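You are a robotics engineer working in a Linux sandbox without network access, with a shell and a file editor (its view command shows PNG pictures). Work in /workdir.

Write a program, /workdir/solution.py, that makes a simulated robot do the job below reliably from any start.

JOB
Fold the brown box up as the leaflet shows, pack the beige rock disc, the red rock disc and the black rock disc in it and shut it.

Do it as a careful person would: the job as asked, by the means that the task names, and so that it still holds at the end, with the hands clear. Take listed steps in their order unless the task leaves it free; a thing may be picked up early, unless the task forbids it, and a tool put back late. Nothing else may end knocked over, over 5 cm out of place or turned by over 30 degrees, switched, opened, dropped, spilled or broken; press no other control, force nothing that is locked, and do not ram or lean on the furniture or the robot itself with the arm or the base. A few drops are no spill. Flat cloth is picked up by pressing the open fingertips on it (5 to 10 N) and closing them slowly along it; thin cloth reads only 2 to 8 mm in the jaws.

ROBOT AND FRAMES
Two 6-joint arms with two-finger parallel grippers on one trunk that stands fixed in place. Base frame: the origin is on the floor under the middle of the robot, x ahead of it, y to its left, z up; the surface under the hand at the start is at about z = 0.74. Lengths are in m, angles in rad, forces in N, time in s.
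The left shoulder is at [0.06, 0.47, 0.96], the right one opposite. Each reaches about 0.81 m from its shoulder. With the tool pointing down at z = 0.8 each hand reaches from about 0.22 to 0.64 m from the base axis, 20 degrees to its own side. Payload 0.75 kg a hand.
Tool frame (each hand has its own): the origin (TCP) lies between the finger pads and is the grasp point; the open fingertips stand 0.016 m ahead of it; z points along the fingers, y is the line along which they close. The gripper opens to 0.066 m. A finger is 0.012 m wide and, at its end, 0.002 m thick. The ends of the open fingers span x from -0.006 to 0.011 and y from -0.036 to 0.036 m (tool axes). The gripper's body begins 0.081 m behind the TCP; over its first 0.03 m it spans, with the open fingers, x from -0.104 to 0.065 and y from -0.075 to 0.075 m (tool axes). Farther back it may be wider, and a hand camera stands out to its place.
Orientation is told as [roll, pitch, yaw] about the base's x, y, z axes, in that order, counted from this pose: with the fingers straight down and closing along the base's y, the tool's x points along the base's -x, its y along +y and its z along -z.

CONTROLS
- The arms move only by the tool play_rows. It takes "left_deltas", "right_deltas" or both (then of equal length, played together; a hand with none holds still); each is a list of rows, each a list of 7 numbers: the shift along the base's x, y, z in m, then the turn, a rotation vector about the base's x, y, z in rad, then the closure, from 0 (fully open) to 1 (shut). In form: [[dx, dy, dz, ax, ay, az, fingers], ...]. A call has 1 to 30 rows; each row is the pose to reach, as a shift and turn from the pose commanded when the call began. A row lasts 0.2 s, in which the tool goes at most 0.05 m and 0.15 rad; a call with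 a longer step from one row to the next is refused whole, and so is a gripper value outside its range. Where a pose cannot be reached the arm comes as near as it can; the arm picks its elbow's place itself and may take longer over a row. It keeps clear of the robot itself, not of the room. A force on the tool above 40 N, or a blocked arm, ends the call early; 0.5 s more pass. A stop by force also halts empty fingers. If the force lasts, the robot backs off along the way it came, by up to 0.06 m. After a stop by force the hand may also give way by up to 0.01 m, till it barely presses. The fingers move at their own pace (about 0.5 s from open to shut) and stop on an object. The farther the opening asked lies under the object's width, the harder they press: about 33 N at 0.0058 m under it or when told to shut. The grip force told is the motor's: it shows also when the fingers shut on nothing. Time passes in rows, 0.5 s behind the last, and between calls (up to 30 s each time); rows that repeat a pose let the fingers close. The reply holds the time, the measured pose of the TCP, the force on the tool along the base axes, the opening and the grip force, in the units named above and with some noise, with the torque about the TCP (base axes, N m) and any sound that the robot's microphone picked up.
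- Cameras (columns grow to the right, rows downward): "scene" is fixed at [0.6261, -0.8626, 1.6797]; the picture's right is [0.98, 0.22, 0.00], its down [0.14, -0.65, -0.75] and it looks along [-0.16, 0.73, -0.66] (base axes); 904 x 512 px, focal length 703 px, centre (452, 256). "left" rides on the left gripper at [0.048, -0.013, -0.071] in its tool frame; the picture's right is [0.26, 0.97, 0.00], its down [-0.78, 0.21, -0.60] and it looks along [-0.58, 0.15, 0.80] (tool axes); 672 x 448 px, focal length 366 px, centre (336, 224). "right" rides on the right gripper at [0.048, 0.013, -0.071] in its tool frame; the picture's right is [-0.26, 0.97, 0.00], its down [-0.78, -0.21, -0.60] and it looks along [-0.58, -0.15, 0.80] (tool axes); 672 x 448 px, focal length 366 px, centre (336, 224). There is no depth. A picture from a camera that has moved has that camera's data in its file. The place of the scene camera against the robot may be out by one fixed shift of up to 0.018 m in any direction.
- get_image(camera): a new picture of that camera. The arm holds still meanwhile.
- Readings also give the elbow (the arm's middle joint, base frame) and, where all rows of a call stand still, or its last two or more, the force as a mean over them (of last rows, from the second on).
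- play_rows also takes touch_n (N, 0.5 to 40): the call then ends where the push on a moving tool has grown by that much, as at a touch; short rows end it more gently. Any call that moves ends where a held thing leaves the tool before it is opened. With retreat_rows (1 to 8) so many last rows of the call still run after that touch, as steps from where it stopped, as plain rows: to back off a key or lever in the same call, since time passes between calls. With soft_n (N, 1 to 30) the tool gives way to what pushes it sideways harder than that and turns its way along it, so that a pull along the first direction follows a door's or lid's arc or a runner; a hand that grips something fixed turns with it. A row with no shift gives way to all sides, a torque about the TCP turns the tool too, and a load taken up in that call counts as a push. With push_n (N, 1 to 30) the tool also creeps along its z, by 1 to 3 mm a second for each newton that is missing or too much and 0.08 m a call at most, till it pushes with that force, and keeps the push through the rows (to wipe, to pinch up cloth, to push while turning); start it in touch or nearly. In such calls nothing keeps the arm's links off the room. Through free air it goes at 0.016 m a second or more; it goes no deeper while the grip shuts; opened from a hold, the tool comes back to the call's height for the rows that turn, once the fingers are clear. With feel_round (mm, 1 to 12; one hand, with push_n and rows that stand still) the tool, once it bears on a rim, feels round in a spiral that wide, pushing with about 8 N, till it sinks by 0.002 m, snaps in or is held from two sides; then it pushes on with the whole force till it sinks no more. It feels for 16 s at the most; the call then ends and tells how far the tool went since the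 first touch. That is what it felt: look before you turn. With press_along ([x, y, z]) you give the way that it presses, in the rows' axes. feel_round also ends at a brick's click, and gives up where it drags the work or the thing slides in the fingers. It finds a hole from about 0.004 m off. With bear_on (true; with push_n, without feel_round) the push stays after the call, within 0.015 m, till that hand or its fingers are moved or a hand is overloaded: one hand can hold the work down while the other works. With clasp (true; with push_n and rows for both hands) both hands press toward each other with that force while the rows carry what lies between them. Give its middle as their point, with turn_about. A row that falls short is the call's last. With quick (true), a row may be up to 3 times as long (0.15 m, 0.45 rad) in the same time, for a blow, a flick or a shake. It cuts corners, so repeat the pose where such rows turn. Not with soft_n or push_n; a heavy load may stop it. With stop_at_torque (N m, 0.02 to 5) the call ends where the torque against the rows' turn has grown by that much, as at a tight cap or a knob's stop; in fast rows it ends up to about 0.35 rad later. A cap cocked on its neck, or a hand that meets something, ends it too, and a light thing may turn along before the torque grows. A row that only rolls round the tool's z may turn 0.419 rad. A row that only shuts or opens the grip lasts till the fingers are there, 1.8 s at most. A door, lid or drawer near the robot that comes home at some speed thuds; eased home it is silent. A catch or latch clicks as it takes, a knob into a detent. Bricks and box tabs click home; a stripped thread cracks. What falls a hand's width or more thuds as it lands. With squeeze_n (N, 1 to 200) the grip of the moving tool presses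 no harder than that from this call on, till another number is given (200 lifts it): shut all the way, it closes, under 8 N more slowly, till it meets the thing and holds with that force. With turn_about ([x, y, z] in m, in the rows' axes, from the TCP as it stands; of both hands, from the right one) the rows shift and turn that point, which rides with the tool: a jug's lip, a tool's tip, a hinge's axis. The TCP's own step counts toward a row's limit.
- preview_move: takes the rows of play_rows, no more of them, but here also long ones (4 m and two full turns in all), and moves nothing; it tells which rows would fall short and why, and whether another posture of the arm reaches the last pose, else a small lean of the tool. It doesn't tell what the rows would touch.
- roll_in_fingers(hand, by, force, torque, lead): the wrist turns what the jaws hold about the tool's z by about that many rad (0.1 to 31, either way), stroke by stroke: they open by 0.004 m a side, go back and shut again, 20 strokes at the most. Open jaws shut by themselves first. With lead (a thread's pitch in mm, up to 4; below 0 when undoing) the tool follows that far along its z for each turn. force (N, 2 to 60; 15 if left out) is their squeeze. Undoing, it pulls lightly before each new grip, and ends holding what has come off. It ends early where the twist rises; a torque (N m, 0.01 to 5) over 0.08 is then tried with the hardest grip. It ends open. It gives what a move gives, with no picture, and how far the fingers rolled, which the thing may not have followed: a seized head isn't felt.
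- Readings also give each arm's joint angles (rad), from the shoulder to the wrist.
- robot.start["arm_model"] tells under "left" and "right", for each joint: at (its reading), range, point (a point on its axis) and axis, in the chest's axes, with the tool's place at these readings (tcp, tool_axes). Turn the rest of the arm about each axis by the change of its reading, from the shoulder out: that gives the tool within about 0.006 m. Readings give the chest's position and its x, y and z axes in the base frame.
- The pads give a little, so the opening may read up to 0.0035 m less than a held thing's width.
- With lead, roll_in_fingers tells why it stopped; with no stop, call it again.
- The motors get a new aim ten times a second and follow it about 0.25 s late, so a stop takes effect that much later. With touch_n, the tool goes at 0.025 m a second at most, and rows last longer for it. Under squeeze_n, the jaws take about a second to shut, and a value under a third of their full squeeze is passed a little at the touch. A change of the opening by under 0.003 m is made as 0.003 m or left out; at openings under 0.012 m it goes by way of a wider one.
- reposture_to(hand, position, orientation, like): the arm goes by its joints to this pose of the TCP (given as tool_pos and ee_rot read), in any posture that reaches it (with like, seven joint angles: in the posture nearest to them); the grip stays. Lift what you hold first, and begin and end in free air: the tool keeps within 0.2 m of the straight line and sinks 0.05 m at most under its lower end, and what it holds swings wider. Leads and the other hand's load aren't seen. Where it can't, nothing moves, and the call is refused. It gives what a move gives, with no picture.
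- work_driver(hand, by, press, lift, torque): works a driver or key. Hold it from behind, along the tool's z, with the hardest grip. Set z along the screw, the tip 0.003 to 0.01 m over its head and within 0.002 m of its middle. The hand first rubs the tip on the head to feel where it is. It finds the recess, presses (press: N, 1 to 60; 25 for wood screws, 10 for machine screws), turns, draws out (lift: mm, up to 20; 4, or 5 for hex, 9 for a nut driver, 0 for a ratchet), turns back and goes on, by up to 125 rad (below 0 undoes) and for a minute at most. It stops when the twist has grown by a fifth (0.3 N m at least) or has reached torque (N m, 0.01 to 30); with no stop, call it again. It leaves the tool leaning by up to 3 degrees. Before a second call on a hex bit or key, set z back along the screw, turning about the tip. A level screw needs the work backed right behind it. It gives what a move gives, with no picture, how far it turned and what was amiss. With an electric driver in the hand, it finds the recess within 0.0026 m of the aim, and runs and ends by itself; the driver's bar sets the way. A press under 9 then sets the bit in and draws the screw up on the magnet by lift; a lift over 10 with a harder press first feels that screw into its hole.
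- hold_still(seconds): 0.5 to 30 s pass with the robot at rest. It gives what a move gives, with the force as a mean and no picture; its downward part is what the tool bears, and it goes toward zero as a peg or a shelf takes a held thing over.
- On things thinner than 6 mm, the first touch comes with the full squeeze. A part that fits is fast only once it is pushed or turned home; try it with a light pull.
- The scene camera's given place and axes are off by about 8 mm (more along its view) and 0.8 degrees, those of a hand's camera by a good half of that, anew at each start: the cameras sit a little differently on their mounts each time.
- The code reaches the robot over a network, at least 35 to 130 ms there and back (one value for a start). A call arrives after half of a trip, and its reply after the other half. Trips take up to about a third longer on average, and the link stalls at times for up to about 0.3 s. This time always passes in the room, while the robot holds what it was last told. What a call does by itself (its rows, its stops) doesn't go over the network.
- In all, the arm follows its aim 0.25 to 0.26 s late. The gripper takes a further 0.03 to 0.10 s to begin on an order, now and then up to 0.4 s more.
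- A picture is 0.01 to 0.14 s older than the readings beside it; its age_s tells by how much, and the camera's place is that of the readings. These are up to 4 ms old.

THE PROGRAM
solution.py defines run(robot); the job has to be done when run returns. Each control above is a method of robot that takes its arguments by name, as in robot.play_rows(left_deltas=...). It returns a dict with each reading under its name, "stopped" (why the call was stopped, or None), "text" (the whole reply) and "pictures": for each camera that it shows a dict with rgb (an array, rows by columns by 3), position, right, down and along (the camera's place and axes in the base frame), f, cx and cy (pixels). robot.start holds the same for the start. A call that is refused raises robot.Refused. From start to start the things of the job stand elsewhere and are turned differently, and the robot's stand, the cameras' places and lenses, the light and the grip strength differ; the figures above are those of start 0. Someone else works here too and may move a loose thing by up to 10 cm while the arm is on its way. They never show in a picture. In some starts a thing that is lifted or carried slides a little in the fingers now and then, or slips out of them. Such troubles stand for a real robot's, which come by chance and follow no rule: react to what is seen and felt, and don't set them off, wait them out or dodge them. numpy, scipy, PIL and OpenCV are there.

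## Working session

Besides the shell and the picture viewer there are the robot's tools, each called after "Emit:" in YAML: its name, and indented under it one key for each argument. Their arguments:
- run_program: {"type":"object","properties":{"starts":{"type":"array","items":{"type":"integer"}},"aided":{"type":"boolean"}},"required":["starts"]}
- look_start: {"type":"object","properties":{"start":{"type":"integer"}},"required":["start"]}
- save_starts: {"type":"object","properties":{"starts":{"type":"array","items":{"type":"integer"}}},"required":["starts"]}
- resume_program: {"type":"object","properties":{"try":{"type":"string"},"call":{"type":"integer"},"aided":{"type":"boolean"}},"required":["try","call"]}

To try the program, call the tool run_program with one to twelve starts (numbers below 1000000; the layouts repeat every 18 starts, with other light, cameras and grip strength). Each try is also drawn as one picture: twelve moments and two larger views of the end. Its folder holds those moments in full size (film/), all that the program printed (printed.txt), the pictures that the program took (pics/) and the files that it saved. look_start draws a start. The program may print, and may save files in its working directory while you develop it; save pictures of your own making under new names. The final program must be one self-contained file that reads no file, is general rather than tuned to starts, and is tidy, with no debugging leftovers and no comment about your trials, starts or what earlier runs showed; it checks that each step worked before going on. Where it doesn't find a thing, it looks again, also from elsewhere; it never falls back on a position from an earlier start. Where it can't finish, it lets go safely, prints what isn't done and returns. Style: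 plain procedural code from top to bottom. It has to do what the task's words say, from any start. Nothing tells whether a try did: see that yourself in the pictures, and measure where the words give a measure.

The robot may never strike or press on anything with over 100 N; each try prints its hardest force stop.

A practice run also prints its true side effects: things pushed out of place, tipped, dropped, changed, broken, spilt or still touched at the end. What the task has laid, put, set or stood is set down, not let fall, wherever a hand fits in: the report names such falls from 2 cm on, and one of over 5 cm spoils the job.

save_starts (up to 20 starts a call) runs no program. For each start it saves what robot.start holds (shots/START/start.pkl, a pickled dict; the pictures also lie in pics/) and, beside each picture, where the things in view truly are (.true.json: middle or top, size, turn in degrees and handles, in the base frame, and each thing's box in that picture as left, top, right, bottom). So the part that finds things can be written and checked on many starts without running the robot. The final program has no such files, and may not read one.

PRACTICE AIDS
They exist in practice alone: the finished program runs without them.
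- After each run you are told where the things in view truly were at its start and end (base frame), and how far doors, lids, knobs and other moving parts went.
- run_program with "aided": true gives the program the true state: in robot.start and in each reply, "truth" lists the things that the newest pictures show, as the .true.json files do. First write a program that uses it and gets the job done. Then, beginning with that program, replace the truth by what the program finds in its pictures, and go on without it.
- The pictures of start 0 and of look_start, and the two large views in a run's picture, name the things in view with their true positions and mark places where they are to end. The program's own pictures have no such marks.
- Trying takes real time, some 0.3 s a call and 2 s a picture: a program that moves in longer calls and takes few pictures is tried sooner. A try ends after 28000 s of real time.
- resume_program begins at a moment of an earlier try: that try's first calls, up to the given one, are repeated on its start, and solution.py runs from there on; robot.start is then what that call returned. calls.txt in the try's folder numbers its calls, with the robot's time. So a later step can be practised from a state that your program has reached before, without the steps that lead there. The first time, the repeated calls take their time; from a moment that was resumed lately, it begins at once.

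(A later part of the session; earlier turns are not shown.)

```bash
cd /workdir; cat dev/ops.py
```

```text
from lib import *
UP=np.array([0,0,1.])
CREASE={'left':([-0.0965,0,0],[-1,0,0],0.0433),'right':([0.0965,0,0],[1,0,0],0.0433),
 'left wing':([-0.092,0.173,0],[-1,0,0],0.0349),'right wing':([0.092,0.173,0],[1,0,0],0.0349),
 'flap':([0,0.218,0],[0,1,0],0.0345),'inner':([0.0,-0.1055,0],[0,-1,0],0.0473)}
def plane_pose(c,x,z,t,y,s,psi=0):
    """fingertip (tool offset y outward) at x outside the crease and z over the table; t: lean inward"""
    hinge,out=np.array(c[0],float),np.array(c[1],float); t=np.radians(t)
    u=out*np.cos(t)+UP*np.sin(t); zz=out*np.sin(t)-UP*np.cos(t)
    R=rodr(u,np.radians(psi))@axes(zz,s*u)
    return at(hinge+out*x+UP*z,R,s*y)
def angles(cam='scene'):
    pic=picture(cam); st=true_state(pic,False)
    if any(t['name']=='brown box' for t in pic['truth']): S['box']=truebox(pic)
    old=S.setdefault('true',{}); new={k:v for k,v in st.items() if k!='box' and abs(v-old.get(k,0))>0.7}; old.update(new)
    return new
def rep(h,tag,c=None,s=1,cam=None):
    w=width(h); st=angles(cam) if cam else ''
    f=(lambda p:np.array([(p-np.array(c[0]))@np.array(c[1]),p[2]])*1e3) if c else (lambda p:p*1e3)
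    print(S['n'],tag,'in',f(tipB(h,-s*w/2)).round(1),'out',f(tipB(h,s*w/2)).round(1),'w %.1f/%.0fN'%(w*1e3,S['last'][h+'_finger_force']),'t %.1f'%(s*tilt_of(h)),'F',(Rz(-S['box'][2])@S['last'][h+'_ft_force']).round(0),(qerr(h)*1e3).round(0),st)


def best(h,options,poses,cost=lambda o:0):
    def score(o):
        Ts=poses(*o); q=np.array([aik(h,*T)[0] for T in Ts])
        return min(1,min(room(h,T) for T in Ts))*3-cost(o)-0.05*abs(q[:,5]).max()-3*(abs(np.diff(q,axis=0)).max()>2)
    o=max(options,key=score); r=min(room(h,T) for T in poses(*o))
    if r<0: raise Trouble('no room %s %s'%(o,[(i,np.round(rooms(h,T),1)) for i,T in enumerate(poses(*o)) if room(h,T)<0]))
    return o
def edge_of(L,d):
    th=np.radians(d); return np.array([L*np.cos(th)+HALF*np.sin(th),L*np.sin(th)-HALF*np.cos(th)-HALF])
def pinch_path(L,a,th0,goal,tmax=37):
    """(angle, lean, opening) along one stroke"""
    hgt=max(edge_of(L,th0)[1],0); out=[]
    def stick(d):
        e=edge_of(L,d)+[a,0]; return np.degrees(np.arctan2(e[1],e[0])-np.arcsin(min(1,hgt/np.linalg.norm(e))))
    through=th0>15 and stick(tmax+57)<tmax
    for d in np.arange(th0,goal+0.1,0.5):
        t=min(tmax,max(stick(d),tmax*(d-th0)/max(105-th0,25))) if through else stick(d)
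        if t>tmax: break
        e=edge_of(L,d)+[a,0]; u=np.array([np.cos(np.radians(t)),np.sin(np.radians(t))]); n=np.array([np.sin(np.radians(d)),-np.cos(np.radians(d))])
        if e@u<0.003: break
        out.append((d,t,e@u if d<90+t else (a*n[0]-HALF*n[1]+HALF)/(u@n)))
    return np.array(out)
def thin(path,dt=2.6,dw=0.0015):
    keep=[path[0]]
    for p in path[1:-1]:
        if abs(p[1]-keep[-1][1])>min(dt,0.8+0.4*len(keep)) or abs(p[2]-keep[-1][2])>dw: keep.append(p)
    return np.array(keep+[path[-1]])
def pinch(h,name,th0,goal,N=20,hold=2,H1=10):
    c=CREASE[name]; L=c[2]; flat=th0<6; a=min(0.061-edge_of(L,th0)[0],L+0.004,0.040 if name=='inner' else 1); t0=-3. if flat else 1.
    P=lambda t,w,z=TH,s=1,psi=0:plane_pose(c,-a-0.001,z,t,-(w/2+(0.002 if t>0 else 0.001)),s,psi)
    s,psi=best(h,[(s,psi) for s in (1,-1) for psi in range(-25,26,5)],lambda s,psi:[P(t,0.06,TH,s,psi) for t in (-3,12,24,31,37)],lambda o:0.03*abs(o[1]))
    z0=TH+0.003*abs(np.sin(np.radians(psi)))
    Q=lambda t,w,z=z0:P(t,w,z,s,psi); y=lambda w:-s*w/2
    travel(h,Q(t0,OPEN,0.012+L*np.sin(np.radians(th0))),0,0.07); learn(h); trim(h)
    F=np.array([0,0,-N]); T=Q(t0,OPEN); w0=a+edge_of(L,th0)[0]
    drive({h:[Step(t) for t in between(S['aim'][h],T,0.004)]+[Step(T,0,F*k,y(OPEN)) for k in (0.3,0.6,1,1)]})
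    got=S['last'][h+'_ft_force'][2]; F=F*np.clip(1+0.8*(22-got)/N,0.4,1.5)
    drive({h:[Step(Q(t0,w0),1-(w0-0.008)/OPEN,F,y(w0))]*6},squeeze_n=H1 if flat else 5)
    dw=np.clip(width(h)-w0+(0.0015 if flat else 0.0007),-0.005,0.004); path=thin(pinch_path(L,a+dw,th0,goal)); through=path[-1,0]>100
    print(name,'from',th0,'a %.1f%+.1f'%(a*1e3,dw*1e3),'s',s,'psi',psi,'N',got,'end',path[-1])
    row=lambda th,t,w,under,k=1:Step(Q(t,min(w,OPEN)),1-min(w-under,OPEN)/OPEN,F*k,y(w))
    if through: drive({h:[row(*p,0.001) for p in path]+[row(*path[-1],0.002)]*hold},squeeze_n=11)
    else: drive({h:[row(*p,0.006) for p in path]+[row(*path[-1],0.006)]*hold},squeeze_n=H1 if flat else 5)
    rep(h,'top',c,s,'scene')
    rest=0.6*(path[-1,0]-12); back=[p for p in path[::-1] if p[0]>rest-4][::2]
    dw=np.clip(width(h)-path[-1,2],-0.006,0.003)+0.002; t,w=back[-1][1:]
    drive({h:[Step(S['aim'][h],None,F*0.4,y(path[-1,2]))]*2+[row(th,t,w+dw,0,0.4) for th,t,w in back]+[row(0,t,w+dw+k*0.004,0,0.2) for k in (1,2,3)]})
    p,R=S['aim'][h]; move(h,(p+UP*0.05,R),step=0.015); st=angles(); print('   rest',st)
    return st
def carry(h,name,th,pose,Y=0.0):
    c=CREASE[name]; c=(np.array(c[0])+[0,Y,0],c[1],c[2]); a=np.radians(th); r=c[2]-0.022; b0=S['box'].copy()
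    def G(s,psi,k=0,r=r):
        S['box']=b0+(pose-b0)*k; T=plane_pose(c,r*np.cos(a),HALF+0.001+r*np.sin(a),th-90,0,s,psi); S['box']=b0; return T
    s,psi=best(h,[(s,psi) for s in (1,-1) for psi in range(-30,31,10)],lambda s,psi:[G(s,psi,k) for k in (0,.5,1)],lambda o:0.02*abs(o[1]))
    travel(h,G(s,psi,0,0.06),0.55); learn(h); move(h,G(s,psi),step=0.015); drive({h:[Step(G(s,psi),1)]*4},squeeze_n=20)
    rows=[G(s,psi,k) for k in np.linspace(0,1,int(np.linalg.norm((pose-b0)*[1,1,0.15])/0.008)+2)]
    drive({h:rows+rows[-1:]}); drive({h:[Step(rows[-1],0.55)]*3}); move(h,G(s,psi,1,0.08),step=0.02)
    st=angles(); print('carried',S['box']-pose,st)
TRUE={'left':'left side','right':'right side','left wing':'left lid wing','right wing':'right lid wing','flap':'lid flap','inner':'inner wall'}
def fold(h,name,goal,want,tries=4,th=0):
    for k in range(tries):
        pinch(h,name,th,goal); st=S['true']; th=st.get(TRUE[name],0)+(st.get('wall top',0) if name=='inner' else 0)
        if th>want: break
    return th
def guarded(f):
    try: f()
    except Trouble as e: print('TROUBLE',e)
    pickle.dump(LOG,open('log.pkl','wb'))

def panel_frame(name,ang):
    R,t=frames([0,0,0],{k:np.radians(v) for k,v in ang.items()})[name]; return R,t-[0,0,0.74]
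def ear(h,side,end,goal=168,th0=0):
    name=side+' '+end+' ear'; sx=1 if side=='right' else -1; sy=1 if end=='back' else -1; a0=S['true'][side+' side']
    def G(th,s,l,up=0.0):
        A=a0+(87-a0)*min(1,max(th,0)/40); p=panel_frame(name,{side:A,name:th}); p=p[0]@[sx*(0.0965+0.024),sy*(0.0583+0.031),0]+p[1]+UP*up
        R=panel_frame(name,{side:88,name:th})[0]
        return at(p,axes(R@[-sx*np.cos(l),sy*np.sin(l),0],s*R[:,2]))
    s,l=best(h,[(s,np.radians(l)) for s in (1,-1) for l in (-10,0,10,20)],lambda s,l:[G(th0,s,l,0.04)]+[G(t,s,l) for t in np.linspace(th0,goal,6)],lambda o:abs(o[1]))
    travel(h,G(th0,s,l,0.035),0.5); learn(h); move(h,G(th0,s,l),step=0.012); trim(h); drive({h:[Step(G(th0,s,l),1)]*4},squeeze_n=16); b0=S['box'].copy()
    drive({h:[Step(G(t,s,l),1) for t in [th0,*np.linspace(th0,goal,22),goal]]})
    rep(h,name+' s%d l%.1f'%(s,l),cam='left'); d=S['box']-b0; print('   moved',d*[1e3,1e3,57.3]); S['box']=b0
    rest=0.6*(goal-16); drive({h:[Step(G(t,s,l),1) for t in np.linspace(goal,rest,10)]+[G(rest,s,l)]})
    drive({h:[Step(G(rest,s,l),0.65)]*3}); move(h,G(rest,s,l,0.06),step=0.02); print('   rest',angles('left'))
def hold(h,p,az,tilt,w=0.05,N=12,s=None):
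    def P(s,z=0): return at(np.r_[p,TH+z],axes(lean(az,tilt),s*hdir(az+90)))
    (s,)=best(h,[(1,),(-1,)] if s is None else [(s,)],lambda s:[P(s),P(s,0.05)])
    travel(h,P(s,0.012),1-w/OPEN,0.075); learn(h); trim(h); T=P(s)
    drive({h:[Step(t) for t in between(S['aim'][h],T,0.004)]+[Step(T,None,-UP*N*k) for k in (0.3,0.6,1,1)]}); rep(h,'hold s%d'%s)
def unhold(h,park=True):
    p,R=S['aim'][h]; drive({h:[Step((p,R))]*2+between((p,R),(p+UP*0.08,R),0.015)})
    if park: travel(h,(PARK[h],R0),0)
HOME=np.array([0.345,0.135,np.radians(-35)])
def yz_pose(X,y,z,t,w,s,psi=0):
    """upper fingertip at (y,z) mm, leaning t degrees toward the front, opening w mm"""
    R=axes(lean(90,t),s*np.array([0,np.cos(np.radians(t)),np.sin(np.radians(t))]))
    return at([X,y*1e-3,z*1e-3],rodr(s*R[:,1],np.radians(psi))@R,s*w*0.5e-3)
def dense(way,d=4.,dt=2.5):
    way=np.array(way,float); out=[]
    for a,b in zip(way[:-1],way[1:]):
        n=int(max(np.linalg.norm((b-a)[:2])/d,abs(b[2]-a[2])/dt,abs(b[3]-a[3])/6))+1; out+=[a+(b-a)*k/n for k in range(1,n+1)]
    return out
def yzrep(h,s,tag='',cam='scene'):
    w=width(h); st=angles(cam) if cam else ''
    print(S['n'],tag,'up',(tipB(h,s*w/2)*1e3).round(1),'low',(tipB(h,-s*w/2)*1e3).round(1),'w %.1f/%.0fN'%(w*1e3,S['last'][h+'_finger_force']),'t %.1f'%(s*tilt_of(h)),'F',(Rz(-S['box'][2])@S['last'][h+'_ft_force']).round(0),st)
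def drag(pose,h='left',N=14):
    b0=S['box'].copy()
    def G(az,tilt,k,z=0):
        S['box']=b0+(pose-b0)*k; T=at([-0.111,0.172,TH+z],rodr(hdir(az),np.radians(tilt))@axes(-UP,hdir(az))); S['box']=b0; return T
    o=best(h,[(az,t) for az in (90,270) for t in (-15,0,15)],lambda *o:[G(*o,k) for k in (0,.5,1)],lambda o:0.03*abs(o[1]))
    travel(h,G(*o,0,0.012),0); learn(h); trim(h); F=-UP*N; T=G(*o,0)
    rows=[Step(G(*o,k),0,F) for k in np.linspace(0,1,int(np.linalg.norm((pose-b0)*[1,1,0.2])/0.006)+2)]
    drive({h:[Step(t) for t in between(S['aim'][h],T,0.004)]+[Step(T,0,F*k) for k in (0.3,0.6,1)]+rows+rows[-1:]}); rep(h,'drag')
    drive({h:[Step(G(*o,1))]*2+[G(*o,1,z) for z in (0.01,0.03,0.06)]}); angles(); print('dragged',o,S['box']-pose)
def sweep(h,name,th0,goal=166,into=0.002):
    c=CREASE[name]; L=c[2]; e0=edge_of(L,th0)+[0,TH]; z0=max(0.002,e0[1]-0.02); r0=min(z0+0.85*(L-e0[1]),L-0.014)
    def tip(th):
        a=np.radians(th)
        if th<90: e=edge_of(L,th)+[0,TH]; return e[0]-into*(90-th)/(90-th0),z0+(r0-z0)*(e[1]-e0[1])/(L+HALF-e0[1])
        r=r0+(L-0.011-r0)*(th-90)/(goal-90); return r*np.cos(a)+HALF*np.sin(a),HALF+r*np.sin(a)-HALF*np.cos(a)
    P=lambda p,s,psi:plane_pose(c,p[0],p[1]+0.003*abs(np.sin(np.radians(psi))),0,OPEN/2,s,psi)
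    first=(e0[0]+0.008,z0); rest=0.6*(goal-14)
    s,psi=best(h,[(s,psi) for s in (1,-1) for psi in range(-25,26,5)],lambda s,psi:[P(p,s,psi) for p in (first,(first[0],0.06),tip(90),tip(goal))],lambda o:0.03*abs(o[1]))
    travel(h,P((first[0],z0+0.01),s,psi),0); learn(h); trim(h); b0=S['box'].copy()
    rows=[first,(e0[0]+0.003,z0)]+[tip(t) for t in np.linspace(th0,goal,26)]+[tip(goal)]*2
    drive({h:[P(p,s,psi) for p in rows]}); rep(h,'swept',c,s,'scene'); print('   moved',(S['box']-b0)*[1e3,1e3,57.3]); S['box']=b0
    x,z=tip(rest)
    drive({h:[P(p,s,psi) for p in [tip(t) for t in np.linspace(goal,rest,14)]+[(x+0.004,z),(x+0.009,z),(x+0.012,z+0.02),(x+0.012,z+0.045)]]}); print('   rest',angles())
def trace(h,way,cuts,X=0.04,s=1,psi=20,cam='scene',**kw):
    i=0
    for j in cuts:
        rows=[Step(yz_pose(X,*p,s,psi),1-p[3]/66) for p in dense(way[i:j+1])]; i=j
        drive({h:rows+rows[-1:]},**kw); yzrep(h,s,np.round(way[j]),cam)
def prefold(goal=100,X=0.045):
    h='right'; hold('left',[-0.012,-0.078],-90,36,0.0,20,None)
    arc=lambda D,r:(-105-r*np.cos(np.radians(D))-1.3*np.sin(np.radians(D)),1.3+r*np.sin(np.radians(D))-1.3*np.cos(np.radians(D)),45,0)
    way=[(-165,8,45,0),(-160,2,45,0),(-150,2,45,0),(-143,9,45,0),(-133,19,45,0)]+[arc(D,r) for D,r in ((55,32),(70,31),(85,30),(goal,30))]
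    back=[arc(D,29) for D in (80,60,42)]+[(-135,18,45,0)]
    travel(h,yz_pose(X,*way[0],1,20),1); learn(h); trim(h)
    trace(h,way+back,(8,12),X,squeeze_n=20); unhold('left',False)
ROLL2=[(-135,18,45,0),(-122,19,45,0),(-112,24,45,0),(-105,31,45,0),(-94,42,45,0),(-77,49,45,0),(-63,51,42,0),(-62,51,40,32),(-54,47.5,40,28),(-44,45,33,31),(-34,40,24,34),(-32,31,15,33.5),(-37,22,10,28),(-45,17,8,19.5),(-54,15,8,8)]
def brace(h='left',w=0.044,t=7,N=20,Y=0.026):
    """inner fingertip on the floor, outer pad against the left side"""
    c=(np.array([-0.0965,Y,0]),[-1,0,0]); tr=np.radians(t); x=HALF-0.0015+(0.044-TH)*np.tan(tr)-w/np.cos(tr)
    P=lambda s,psi,z=0,w2=w:plane_pose(c,x,TH+z,t,-w2/2,s,psi)
    s,psi=best(h,[(s,psi) for s in (1,-1) for psi in (-10,-5,5,10) if dirB([0,1,0])@P(s,psi)[1][:,2]<0],lambda s,psi:[P(s,psi),P(s,psi,0.05,OPEN)],lambda o:-0.01*abs(o[1])+(dirB([0,1,0])@P(*o)[1][:,0]>0))
    travel(h,P(s,psi,0.012,OPEN),0); learn(h); trim(h); F=-UP*N; T=P(s,psi,0,OPEN)
    drive({h:[Step(t) for t in between(S['aim'][h],T,0.004)]+[Step(T,0,F*k,-s*OPEN/2) for k in (0.3,0.6,1,1)]})
    def close():
        drive({h:[Step(P(s,psi,0,v),1-v/OPEN,F,-s*v/2) for v in [*np.linspace(OPEN,w,6),w]]},squeeze_n=200); rep(h,'brace s%d psi%d'%(s,psi),c,s,'scene')
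    return close
ROLL=[(-165,8,45,0),(-160,2,45,0),(-150,2,45,0),(-143,10,45,0),(-134,22,45,0),(-127,37,45,0),(-116,50,45,0),(-104,61,45,0),(-89,69,45,0),(-72,74,45,0),(-54,75,43,0),(-38,73,42,0),(-37,72,42,46),(-30,66,45,52),(-25,54,36,49),(-24,44,26,45),(-28,32,16,38),(-35,22,10,30),(-45,17,8,19.5),(-54,15,8,8)]
def crease(h,name,th0,goal=151,N=17,dwell=12):
    """second half of a sweep, from a panel that already stands"""
    c=CREASE[name]
    def tip(th,r=0.034):
        a=np.radians(th); return r*np.cos(a)+HALF*np.sin(a),HALF+r*np.sin(a)-HALF*np.cos(a)
    P=lambda p,s,psi:plane_pose(c,p[0],p[1]+0.003*abs(np.sin(np.radians(psi))),0,OPEN/2,s,psi)
    s,psi=best(h,[(s,psi) for s in (1,-1) for psi in range(-25,26,5)],lambda s,psi:[P(p,s,psi) for p in ((0.022,0.03),(0.022,0.06),tip(90),tip(goal))],lambda o:0.03*abs(o[1]))
    Q=lambda p:P(p,s,psi)
    travel(h,Q((0.024,0.04)),0); learn(h); trim(h)
    drive({h:[Q(p) for p in [(0.022,0.03),(0.016,0.028)]+[tip(t,0.028+0.006*(t-th0)/(136-th0)) for t in np.linspace(th0,136,12)]]+[Step(Q(tip(136+(goal-136)*k)),0,-UP*N*k,s*OPEN/2) for k in (.25,.5,.75,1,1)]})
    call('hold_still',seconds=dwell); rep(h,'creased',c,s,'scene')
    drive({h:[Step(Q(tip(goal)))]+[Q(p) for p in [tip(t) for t in np.linspace(goal,110,6)]+[(tip(110)[0],0.06)]]}); print('   rest',angles())
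def carry2(h,pose,under=None,name='left',th=88,Y=0.0):
    c=CREASE[name]; c=(np.array(c[0])+[0,Y,0],c[1],c[2]); a=np.radians(th); r=c[2]-0.022; b0=S['box'].copy()
    def G(s,psi,k=0,r=r,up=0):
        S['box']=b0+(pose-b0)*k; T=plane_pose(c,r*np.cos(a),HALF+0.001+r*np.sin(a),th-90,0,s,psi)
        Q=rodr(dirB([-1,0,0]),up*np.radians(5)); o=B([0,0.252,0]); S['box']=b0; return o+Q@(T[0]-o)+UP*0.004*up,Q@T[1]
    s,psi=best(h,[(s,psi) for s in (1,-1) for psi in range(-30,31,10)],lambda s,psi:[G(s,psi,k) for k in (0,.5,1)],lambda o:0.02*abs(o[1]))
    travel(h,G(s,psi,0,0.06),0.55); learn(h); move(h,G(s,psi),step=0.015); drive({h:[Step(G(s,psi),1)]*4},squeeze_n=30)
    rows=[G(s,psi,k) for k in np.linspace(0,1,int(np.linalg.norm((pose-b0)*[1,1,0.15])/0.008)+2)]
    drive({h:rows+rows[-1:]}); angles(); print('carried',S['box']-pose); b1=S['box'].copy()
    if under:
        drive({h:[G(s,psi,1,r,k) for k in (.25,.5,.75,1,1)]}); pic=picture('scene'); print([(t['name'],t['centre'],t.get('tilt')) for t in pic['truth'] if t['name'] in('brown box','brown box inner wall')])
        S['box']=b1; under(); drive({h:[G(s,psi,1,r,k) for k in (.75,.5,.25,0,0)]})
    drive({h:[Step(G(s,psi,1),0.55)]*3}); move(h,G(s,psi,1,0.08),step=0.02)
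    st=angles(); print('carried',S['box']-pose,st)
def nip(h,side,end,goal=163,th0=60):
    sy=1 if end=='back' else -1; L=0.0504 if sy>0 else 0.0557; name=side+' '+end+' ear'; g=np.radians(180-goal)
    def P(v,w,u,z,s,psi):
        c=CREASE[side]; return plane_pose((np.array(c[0])+[0,sy*(0.0583+v),0],c[1]),u,z,0,w/2,s,psi)
    w1=L*np.sin(g)+TH; v0=0.014+0.047/np.tan(np.radians(max(th0-8,40))); v1=0.004-L*np.cos(g)
    way=np.array([(v0,.044,.005),(0.01,.044,.005),(-.012,.043,.004),(-.026,.039,.003),(v1+.008,.031,.002),(v1,w1,.001)])
    s,psi=best(h,[(s,psi) for s in (1,-1) for psi in range(-15,16,5)],lambda s,psi:[P(*p,z,s,psi) for p in way[[0,2,5]] for z in (0.02,0.06)],lambda o:0.03*abs(o[1]))
    travel(h,P(*way[0],0.052,s,psi),1-way[0,1]/OPEN,0.07); learn(h); trim(h)
    pts=[a+(b-a)*k/n for a,b in zip(way[:-1],way[1:]) for n in [int(abs(b-a).max()/0.005)+1] for k in range(1,n+1)]
    row=lambda p,z=0.02:Step(P(*p,z,s,psi),1-p[1]/OPEN)
    drive({h:[row(way[0],z) for z in (0.04,0.03,0.02)]+[row(p) for p in pts+pts[-1:]*3]}); rep(h,name+' s%d psi%d w%.1f'%(s,psi,w1*1e3),cam=h)
    back=[p for p in pts[::-1] if p[0]<0.02]
    drive({h:[row(p) for p in back[::2]+back[-1:]]+[row(back[-1],z) for z in (0.03,0.045,0.06,0.07)]}); print('   rest',angles(h))
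LIFT=[(-146,7,50),(-143,14,50),(-135,28,50),(-125,41,48),(-113,53,45),(-99,63,42),(-84,70,40),(-70,73,38)]
def low(p,w=26):
    t=np.radians(p[2]); return (p[0]+w*np.cos(t),p[1]+w*np.sin(t),p[2],w)
ROLL3=[(-128,38,45,0),(-116,50,42,0),(-104,61,38,10),(-89,68,33,35),(-72,72,28,58),(-54,73,25,58),(-39,70,25,56),(-30,63,25,54),(-26,55,22,50),(-25,45,18,46),(-27,33,12,41),(-33,24,6,34),(-43,18,2,23),(-53,16,0,8)]
def tuck(h,side,end,goal=163,th0=0,z=0.019,dwell=2):
    sy=1 if end=='back' else -1; name=side+' '+end+' ear'; g=np.radians(180-goal)
    def P(v,ui,uo,z,s,psi):
        c=CREASE[side]; return plane_pose((np.array(c[0])+[0,sy*(0.0583+v),0],c[1]),ui,z,0,-(uo-ui)/2,s,psi)
    w1=1.3+42*np.tan(g)+1.3/np.cos(g); u0=18+40*np.tan(np.radians(max(-th0,0)))
    way=np.array([(30,u0,u0+18),(34,2,22),(29,-16,16),(17,-29,15),(2,-35,14),(-10,-35,11),(-20,-31,5),(-30,-23,2),(-35,1.3-w1,1.3)])*1e-3
    if th0>50: way=np.vstack([[0.016+0.048/np.tan(np.radians(min(th0,90)-6)),-0.035,0.015],way[4:]])
    s,psi=best(h,[(s,psi) for s in (1,-1) for psi in range(-15,16,5)],lambda s,psi:[P(*p,zz,s,psi) for p in way[[0,-5,-1]] for zz in (z,0.06)],lambda o:0.03*abs(o[1]))
    row=lambda p,z=z:Step(P(*p,z,s,psi),1-(p[2]-p[1])/OPEN)
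    travel(h,P(*way[0],0.04,s,psi),row(way[0])['grip'],0.07); learn(h); trim(h); b0=S['box'].copy()
    pts=[a+(b-a)*k/n for a,b in zip(way[:-1],way[1:]) for n in [int(abs(b-a).max()/0.007)+1] for k in range(1,n+1)]
    drive({h:[row(way[0],zz) for zz in (0.03,z)]+[row(p) for p in pts+pts[-1:]*dwell]}); rep(h,name+' s%d psi%d w%.1f'%(s,psi,w1),cam=h); print('   moved',((S['box']-b0)*[1e3,1e3,57.3]).round(1)); S['box']=b0
    back=np.array([(-35,-18,2),(-35,-26,3),(-35,-34,4),(-36,-42,5),(-38,-49,6),(-40,-55,8)])*1e-3
    drive({h:[row(p) for p in back]+[row(back[-1],zz) for zz in (z,0.03,0.045,0.06,0.08)]}); print('   rest',angles(h))
def pivot(z,t,w,Y=-62.5):
    return (Y+w*np.cos(np.radians(t)),z+w*np.sin(np.radians(t)),t,w)
ROLL4=[(-128,38,45,25),(-116,50,45,40),(-104,60,45,55),(-89,67,45,62),(-72,71,45,64),(-55,71,45,64),(-41,68,45,64),(-30,62,43,62),(-24,54,39,57),
  pivot(20,32,48),pivot(20,22,41),pivot(20,11,34),pivot(19,2,27),pivot(18,-1,20),pivot(16,-1,14),pivot(13,-1,10.5)]
def trace2(h,way,cuts,X,s,psi,N=None,cam='scene',**kw):
    i=0; way=np.c_[np.array(way,float),np.zeros(len(way)) if N is None else N]
    for j in cuts:
        rows=[Step(yz_pose(X,*p[:4],s,psi),1-p[3]/66,-UP*p[4]) for p in dense(way[i:j+1])]; i=j
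        drive({h:rows+rows[-1:]},**kw); b0=S['box'].copy(); yzrep(h,s,np.round(way[j]),cam); print('      box',((S['box']-b0)*[1e3,1e3,57.3]).round(1),'holder',(tipB(OTHER[h])*1e3).round(1))
def tipped(T,tilt):
    Q=rodr(dirB([1,0,0]),np.radians(tilt)); o=B([0,-0.0628,0]); return o+Q@(T[0]-o),Q@T[1]
def on(name,ang,p,z,y,off=0,tilt=0,axes_of=None):
    """fingertip (tool offset off) on the point p (mm) of a panel; z, y: the tool's axes in the panel's"""
    R,t=panel_frame(name,ang); return tipped(at(R@np.array(p)*1e-3+t,axes(R@z,R@y),off),tilt)
def lidang(): return {'back':S['true'].get('back wall',0),'lid':S['true'].get('lid',0)}
def blend(keys,steps):
    keys=np.array(keys,float); out=[keys[0]]
    for a,b in zip(keys[:-1],keys[1:]):
        n=int(np.ceil((abs(b-a)/steps).max()-1e-9)) or 1; out+=[a+(b-a)*k/n for k in range(1,n+1)]
    return out
def wing_pose(side,s,l,back,lid,th,up=0,tilt=0):
    sx=1 if side=='right' else -1; name=side+' wing'; z=np.array([-sx*np.sin(np.radians(l)),-np.cos(np.radians(l)),0])
    return on(name,{'back':back,'lid':lid,name:th},np.array([sx*109,183,0])-z*up,z,[0,0,s],0,tilt)
def wing_roll(h,side,s,l,a,work,goal):
    G=lambda *k,**kw:wing_pose(side,s,l,*k,**kw); rest=0.55*(goal-11)
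    drive({h:[Step(G(*k),1) for k in blend([(*a,0),(*work,20),(*work,goal),(*work,goal)],[4,4,7])]}); call('hold_still',seconds=3); rep(h,side+' wing',cam='scene')
    drive({h:[Step(G(*k),1) for k in blend([(*work,goal),(*a,rest),(*a,rest)],[4,4,8])]})
    drive({h:[Step(G(*a,rest),0.65)]*3+[G(*a,rest,up=u) for u in (10,25,45,70,90)]}); print('   rest',angles())
def wing(h,side,goal=135,l=25):
    a=lidang(); a=(a['back'],a['lid']); G=lambda s,l,th=0,up=0:wing_pose(side,s,l,*a,th,up)
    s,l=best(h,[(1,l),(-1,l)],lambda s,l:[G(s,l,0,50)]+[G(s,l,t) for t in np.linspace(0,goal,12)]+[G(s,l,65,90)])
    travel(h,G(s,l,0,45),0.4,0.185); learn(h); move(h,G(s,l),step=0.012); trim(h); drive({h:[Step(G(s,l),1)]*4},squeeze_n=25)
    wing_roll(h,side,s,l,a,a,goal)
def wing_tuck(h,side,goal=166,th0=65,dwell=2):
    sx=1 if side=='right' else -1; a=lidang(); g=np.radians(180-goal); w1=2.6+31*np.tan(g)
    P=lambda v,ni,no,s,psi,up=0:on('lid',a,[sx*(92.6+v),182+up,(ni+no)/2],[sx*np.sin(np.radians(psi)),-np.cos(np.radians(psi)),0],[0,0,s])
    way=[(20+34*np.cos(np.radians(th0-5)),22,-14),(4,25,-11),(-6,25,-6),(-15,22,-3),(-23,15,-1.3),(-26,w1-1.3,-1.3)]
    back=[(-25,12,-2),(-26,20,-3),(-28,30,-5),(-30,42,-10)]
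    s,psi=best(h,[(s,psi) for s in (1,-1) for psi in (-10,-5,0,5,10)],lambda s,psi:[P(*p,s,psi,u) for p in (way[0],way[-1],back[-1]) for u in (0,85)],lambda o:0.03*abs(o[1]))
    row=lambda p,up=0:Step(P(*p,s,psi,up),1-(p[1]-p[2])/66)
    travel(h,row(way[0],40)['T'],row(way[0])["grip"],0.185); learn(h); trim(h)
    drive({h:[row(way[0],u) for u in (25,10)]+[row(p) for p in blend(way+way[-1:]*dwell,5)]}); rep(h,side+' wing tuck s%d psi%d w%.1f'%(s,psi,w1),cam='scene')
    drive({h:[row(p) for p in back]+[row(back[-1],u) for u in (0,15,35,60,85)]}); print('   rest',angles())
def slide(h,pose):
    b0=S['box'].copy(); T=S['aim'][h]; rows=[]
    for k in np.linspace(0,1,int(np.linalg.norm((pose-b0)*[1,1,0.15])/0.008)+2):
        b=b0+(pose-b0)*k; Q=Rz(b[2]-b0[2]); rows.append((Q@(T[0]-np.r_[b0[:2],0])+np.r_[b[:2],0],Q@T[1]))
    drive({h:rows+[Step(rows[-1],None,-UP*8)]*2}); print(angles(),'slid',S['box']-pose)
def flap(h,goal=172,r=20,N=12,psi=15):
    a=lidang(); a=(a['back'],a['lid'])
    def W(s,b,li,f,t,w,r):
        """outer fingertip on the flap's outer face at radius r; t: lean against the flap"""
        t=np.radians(t); return on('flap',{'back':b,'lid':li,'flap':f},[-10,218+r,-1.3],[np.tan(np.radians(psi)),-np.cos(t),np.sin(t)],[0,s*np.sin(t),s*np.cos(t)],-s*w*0.5e-3)
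    roll=blend([(*a,0,0,2.6,r),(0,0,60,0,2.6,r),(0,0,130,0,2.6,r)],5)
    over=blend([(0,0,130,0,2.6,r),(0,0,131,8,9,r),(0,0,132,25,20,r+1),(0,0,135,45,30,r+2),(0,0,155,65,30,r+4)],5)
    end=[(0,0,155+(goal-155)*k,65+(goal-155)*k,30,r+4) for k in (.25,.5,.75,1,1)]
    back=blend([end[-1],(0,0,140,50,40,r+4),(10,8,125,53,50,r+4),(24,16,100,50,60,r+4)],6)
    (s,)=best(h,[(1,),(-1,)],lambda s:[W(s,*a,0,0,2.6,r+45)]+[W(s,*k) for k in roll+over+end+back])
    travel(h,W(s,*a,0,0,2.6,r+45),0.4,0.2); learn(h); move(h,W(s,*roll[0]),step=0.012); trim(h); drive({h:[Step(W(s,*roll[0]),1)]*4},squeeze_n=25)
    drive({h:[W(s,*k) for k in roll]}); rep(h,'flap s%d'%s,cam='scene'); row=lambda k,F=None:Step(W(s,*k),1-k[4]/66,F)
    drive({h:[row(k) for k in over]}); rep(h,'over',cam='scene')
    drive({h:[row(k,-UP*N*f) for k,f in zip(end,(.25,.5,.75,1,1))]}); call('hold_still',seconds=10); rep(h,'creased',cam='scene')
    drive({h:[row(k) for k in back]}); p,R=S['aim'][h]; move(h,(p+dirB([0,0.02,0.06]),R),step=0.015); print('   rest',angles())
def let_go(h,w=0.03,up=0.07):
    p,R=S['aim'][h]; drive({h:[Step((p,R),1-w/OPEN)]*3+between((p,R),(p-R[:,2]*up,R),0.018)})
def pack(h,p,slot):
    d=p[:2]-[0.06,0.47*SIDE[h]]; az0=np.degrees(np.arctan2(d[1],d[0]))
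    def P(c,az,tilt,s,up=0):
        R=axes(lean(az,tilt),s*hdir(az+90)); t=np.radians(tilt)
        return c+UP*(0.003+0.004*np.sin(t)+up)+hdir(az)*0.006*np.tan(t)-R@TIP,R
    A=lambda tilt,s,az,up=0:P(np.r_[p[:2],0.744],az0,tilt,s,up)
    Z=lambda tilt,s,az,up=0:P(B([*slot,TH]),np.degrees(S['box'][2])+az,tilt,s,up)
    o=best(h,[(t,s,az) for t in range(15,51,5) for s in (1,-1) for az in (90,100,110)],lambda *o:[A(*o),A(*o,0.07),Z(*o,0.07),Z(*o)],lambda o:0.02*o[0]+0.005*abs(o[2]-90))
    travel(h,A(*o,0.03),0.05,0.085); learn(h); move(h,A(*o),step=0.01); drive({h:[Step(A(*o),1)]*4},squeeze_n=28); print(o,'w',width(h),err(h))
    drive({h:route(h,Z(*o,0.03),0.085)}); learn(h); print('w',width(h),err(h)); move(h,Z(*o,-0.001),step=0.006); print(err(h),S['last'][h+'_ft_force'])
    drive({h:[Step(Z(*o),1-(width(h)+0.009)/OPEN)]*3+[Z(*o,u) for u in (0.01,0.025,0.05,0.075)]})
def grip_front(h,X,psi=27):
    Y=lambda s,z,y=-58,w=0:yz_pose(X,y,z,0,w,s,psi)
    (s,)=best(h,[(1,),(-1,)],lambda s:[Y(s,60),Y(s,20)],lambda o:-0.5*o[0])
    travel(h,Y(s,55),1-26/66,0.08); learn(h); move(h,Y(s,22),step=0.012); drive({h:[Step(Y(s,22),1)]*4},squeeze_n=25); yzrep(h,s,'gripped')
def hold_rim(h,X=0.04,w=0.05,N=10):
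    P=lambda s,tilt,z=0:at([X,-0.055,0.0458+0.002*np.sin(np.radians(tilt))+z],axes(lean(90,tilt),[s,0,0]))
    o=best(h,[(s,t) for s in (1,-1) for t in (45,40,35)],lambda *o:[P(*o),P(*o,0.03)],lambda o:0.02*(45-o[1])+0.5*(P(*o)[1][2,0]>0))
    travel(h,P(*o,0.012),1-w/OPEN,0.08); learn(h); trim(h); T=P(*o)
    drive({h:[Step(t) for t in between(S['aim'][h],T,0.004)]+[Step(T,None,-UP*N*k) for k in (0.3,0.6,1,1)]}); rep(h,'rim %s'%(o,))
def shut(h,X=-0.015,w=0.05):
    a=lidang(); a=(a['back'],a['lid']); b0=S['box'].copy()
    def P(s,b,l,t,c,off=0):
        R,o=panel_frame('lid',{'back':b,'lid':l}); Q=axes(lean(90,t),[s,0,0]); fwd=np.array([0,-np.cos(np.radians(t)),-np.sin(np.radians(t))])
        return at(R@[X,0.218-c*1e-3,-0.0013-off*1e-3]+o-fwd*0.004*np.clip((180-b-l)/20,0,1),Q)
    way=[(*a,-40,30,12),(a[0]+15,a[1]+12,-40,30,3),(80,a[1]+14,-30,27,0),(90,32,-20,22,0),(90,43,-15,18,0),(90,56,-10,18,0),(82,75,-10,26,0),(82,86,-10,26,0),(90,86,-10,20,0),(90,90,-10,18,0)]
    (s,)=best(h,[(1,),(-1,)],lambda s:[P(s,*k) for k in blend(way[:6],6)],lambda o:0.5*(dirB([0,1,0])@P(*o,*way[-1])[1][:,0]>0))
    T=P(s,*way[0]); T0=(T[0]+dirB([0,0.04,0.02]),T[1])
    travel(h,T0,1-w/OPEN,0.15); learn(h); move(h,T,step=0.012)
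    def go(i,j,N=0):
        drive({h:[Step(P(s,*k),None,-UP*N) for k in blend(way[i:j+1]+[way[j]],3)]}); rep(h,str(way[j]),cam='scene'); print('     ',((S['box']-b0)*[1e3,1e3,57.3]).round(1)); S['box']=b0.copy()
    go(0,2); go(2,3); save('half'); go(3,4); go(4,5); unhold('right')
    for i in range(5,9): go(i,i+1,2)
    for N in (6,12,18): go(9,9,N)
    p,R=S['aim'][h]; drive({h:[Step((p,R))]*2+between((p,R),(p+UP*0.08,R),0.012)}); print(angles()); call('hold_still',seconds=10); print(angles())
def lid_pose(s,X,b,l,t,c,off=0):
    R,o=panel_frame('lid',{'back':b,'lid':l}); Q=axes(lean(90,t),[s,0,0]); fwd=np.array([0,-np.cos(np.radians(t)),-np.sin(np.radians(t))])
    return at(R@[X,0.218-c*1e-3,-0.0013-off*1e-3]+o-fwd*0.004*np.clip((180-b-l)/20,0,1),Q)
def rim_pose(s,X,y,z,tilt=35): return at([X,y*1e-3,z*1e-3],axes(lean(90,tilt),[s,0,0]))
def sign(h): return int(np.sign(dirB([1,0,0])@S['aim'][h][1][:,1]))
def flap_roll(h,goal=130,r=18,psi=15,work=(8,3)):
    a=lidang(); a=(a['back'],a['lid']); rest=0.55*(goal-14)
    W=lambda s,b,li,f,r=r:on('flap',{'back':b,'lid':li,'flap':f},[-10,218+r,0],[np.tan(np.radians(psi)),-1,0],[0,0,s])
    roll=blend([(*a,0),(*work,60),(*work,goal),(*work,goal)],5); back=blend([(*work,goal),(24,20,rest),(24,20,rest)],6)
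    (s,)=best(h,[(1,),(-1,)],lambda s:[W(s,*a,0,r+45)]+[W(s,*k) for k in roll+back]+[W(s,*back[-1],r+50)])
    travel(h,W(s,*a,0,r+45),0.4,0.2); learn(h); move(h,W(s,*roll[0]),step=0.012); trim(h); drive({h:[Step(W(s,*roll[0]),1)]*4},squeeze_n=25)
    drive({h:[W(s,*k) for k in roll]}); rep(h,'flap s%d'%s,cam='scene')
    drive({h:[W(s,*k) for k in back]+[Step(W(s,*back[-1]),0.6)]*3+[W(s,*back[-1],r+u) for u in (10,25,50)]}); print('   rest',angles())
def shut1(h,X=-0.015,w=0.05):
    a=lidang(); a=(a['back'],a['lid']); P=lambda s,*k:lid_pose(s,X,*k); b0=S['box'].copy()
    way=[(*a,-40,30,12),(a[0]+15,a[1]+12,-40,30,3),(80,a[1]+10,-30,27,0),(90,34,-22,22,0),(90,43,-22,20,0),(90,56,-25,22,0)]
    (s,)=best(h,[(1,),(-1,)],lambda s:[P(s,*k) for k in blend(way,6)],lambda o:0.5*(dirB([0,1,0])@P(*o,*way[-1])[1][:,0]>0))
    T=P(s,*way[0]); travel(h,(T[0]+dirB([0,0.04,0.02]),T[1]),1-w/OPEN,0.15); learn(h); move(h,T,step=0.012)
    drive({h:[P(s,*k) for k in blend(way+way[-1:],3)]}); rep(h,'56',cam='scene'); S['box']=b0
def flap_pose(s,X,b,l,f,r,off,tilt):
    R,o=panel_frame('flap',{'back':b,'lid':l,'flap':f}); t=np.radians(tilt)
    return at(R@[X,0.218+r*1e-3,-0.0013-off*1e-3]+o-np.array([0,np.cos(t),np.sin(t)])*0.002,axes(lean(90,tilt),[s,0,0]))
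def hook(s,X,b,l,D,beta,off=0,w=0.062):
    """front fingertip on the lid D mm from its hinge, hand leaning back by beta"""
    R,o=panel_frame('lid',{'back':b,'lid':l}); t=np.radians(beta); u=np.array([0,-np.cos(t),np.sin(t)])
    return at(R@[X,0.1047+D*1e-3,-0.0013-off*1e-3]+o,axes(lean(90,-beta),s*u),s*(w/2+0.002))
def hook_end(l,delta=10,w=62):
    """rear pad on the box's back corner"""
    g=np.degrees(np.arctan2(delta,w+2)); return (90,l,np.hypot(delta,w+2)-1.3,90-l+g)
def hook_end(l,z=35,w=62):
    """rear fingertip on the back wall, z mm over the table"""
    a=np.radians(90-l); d=np.array([-np.cos(a),np.sin(a)]); o=np.array([61.5+1.3*np.sin(a)-62.8,44.5+1.3*np.cos(a)-z])
    D=-o@d+np.sqrt((o@d)**2-o@o+(w+2)**2); v=o+D*d
    return (90,l,D,np.degrees(np.arctan2(v[1],-v[0])))
```

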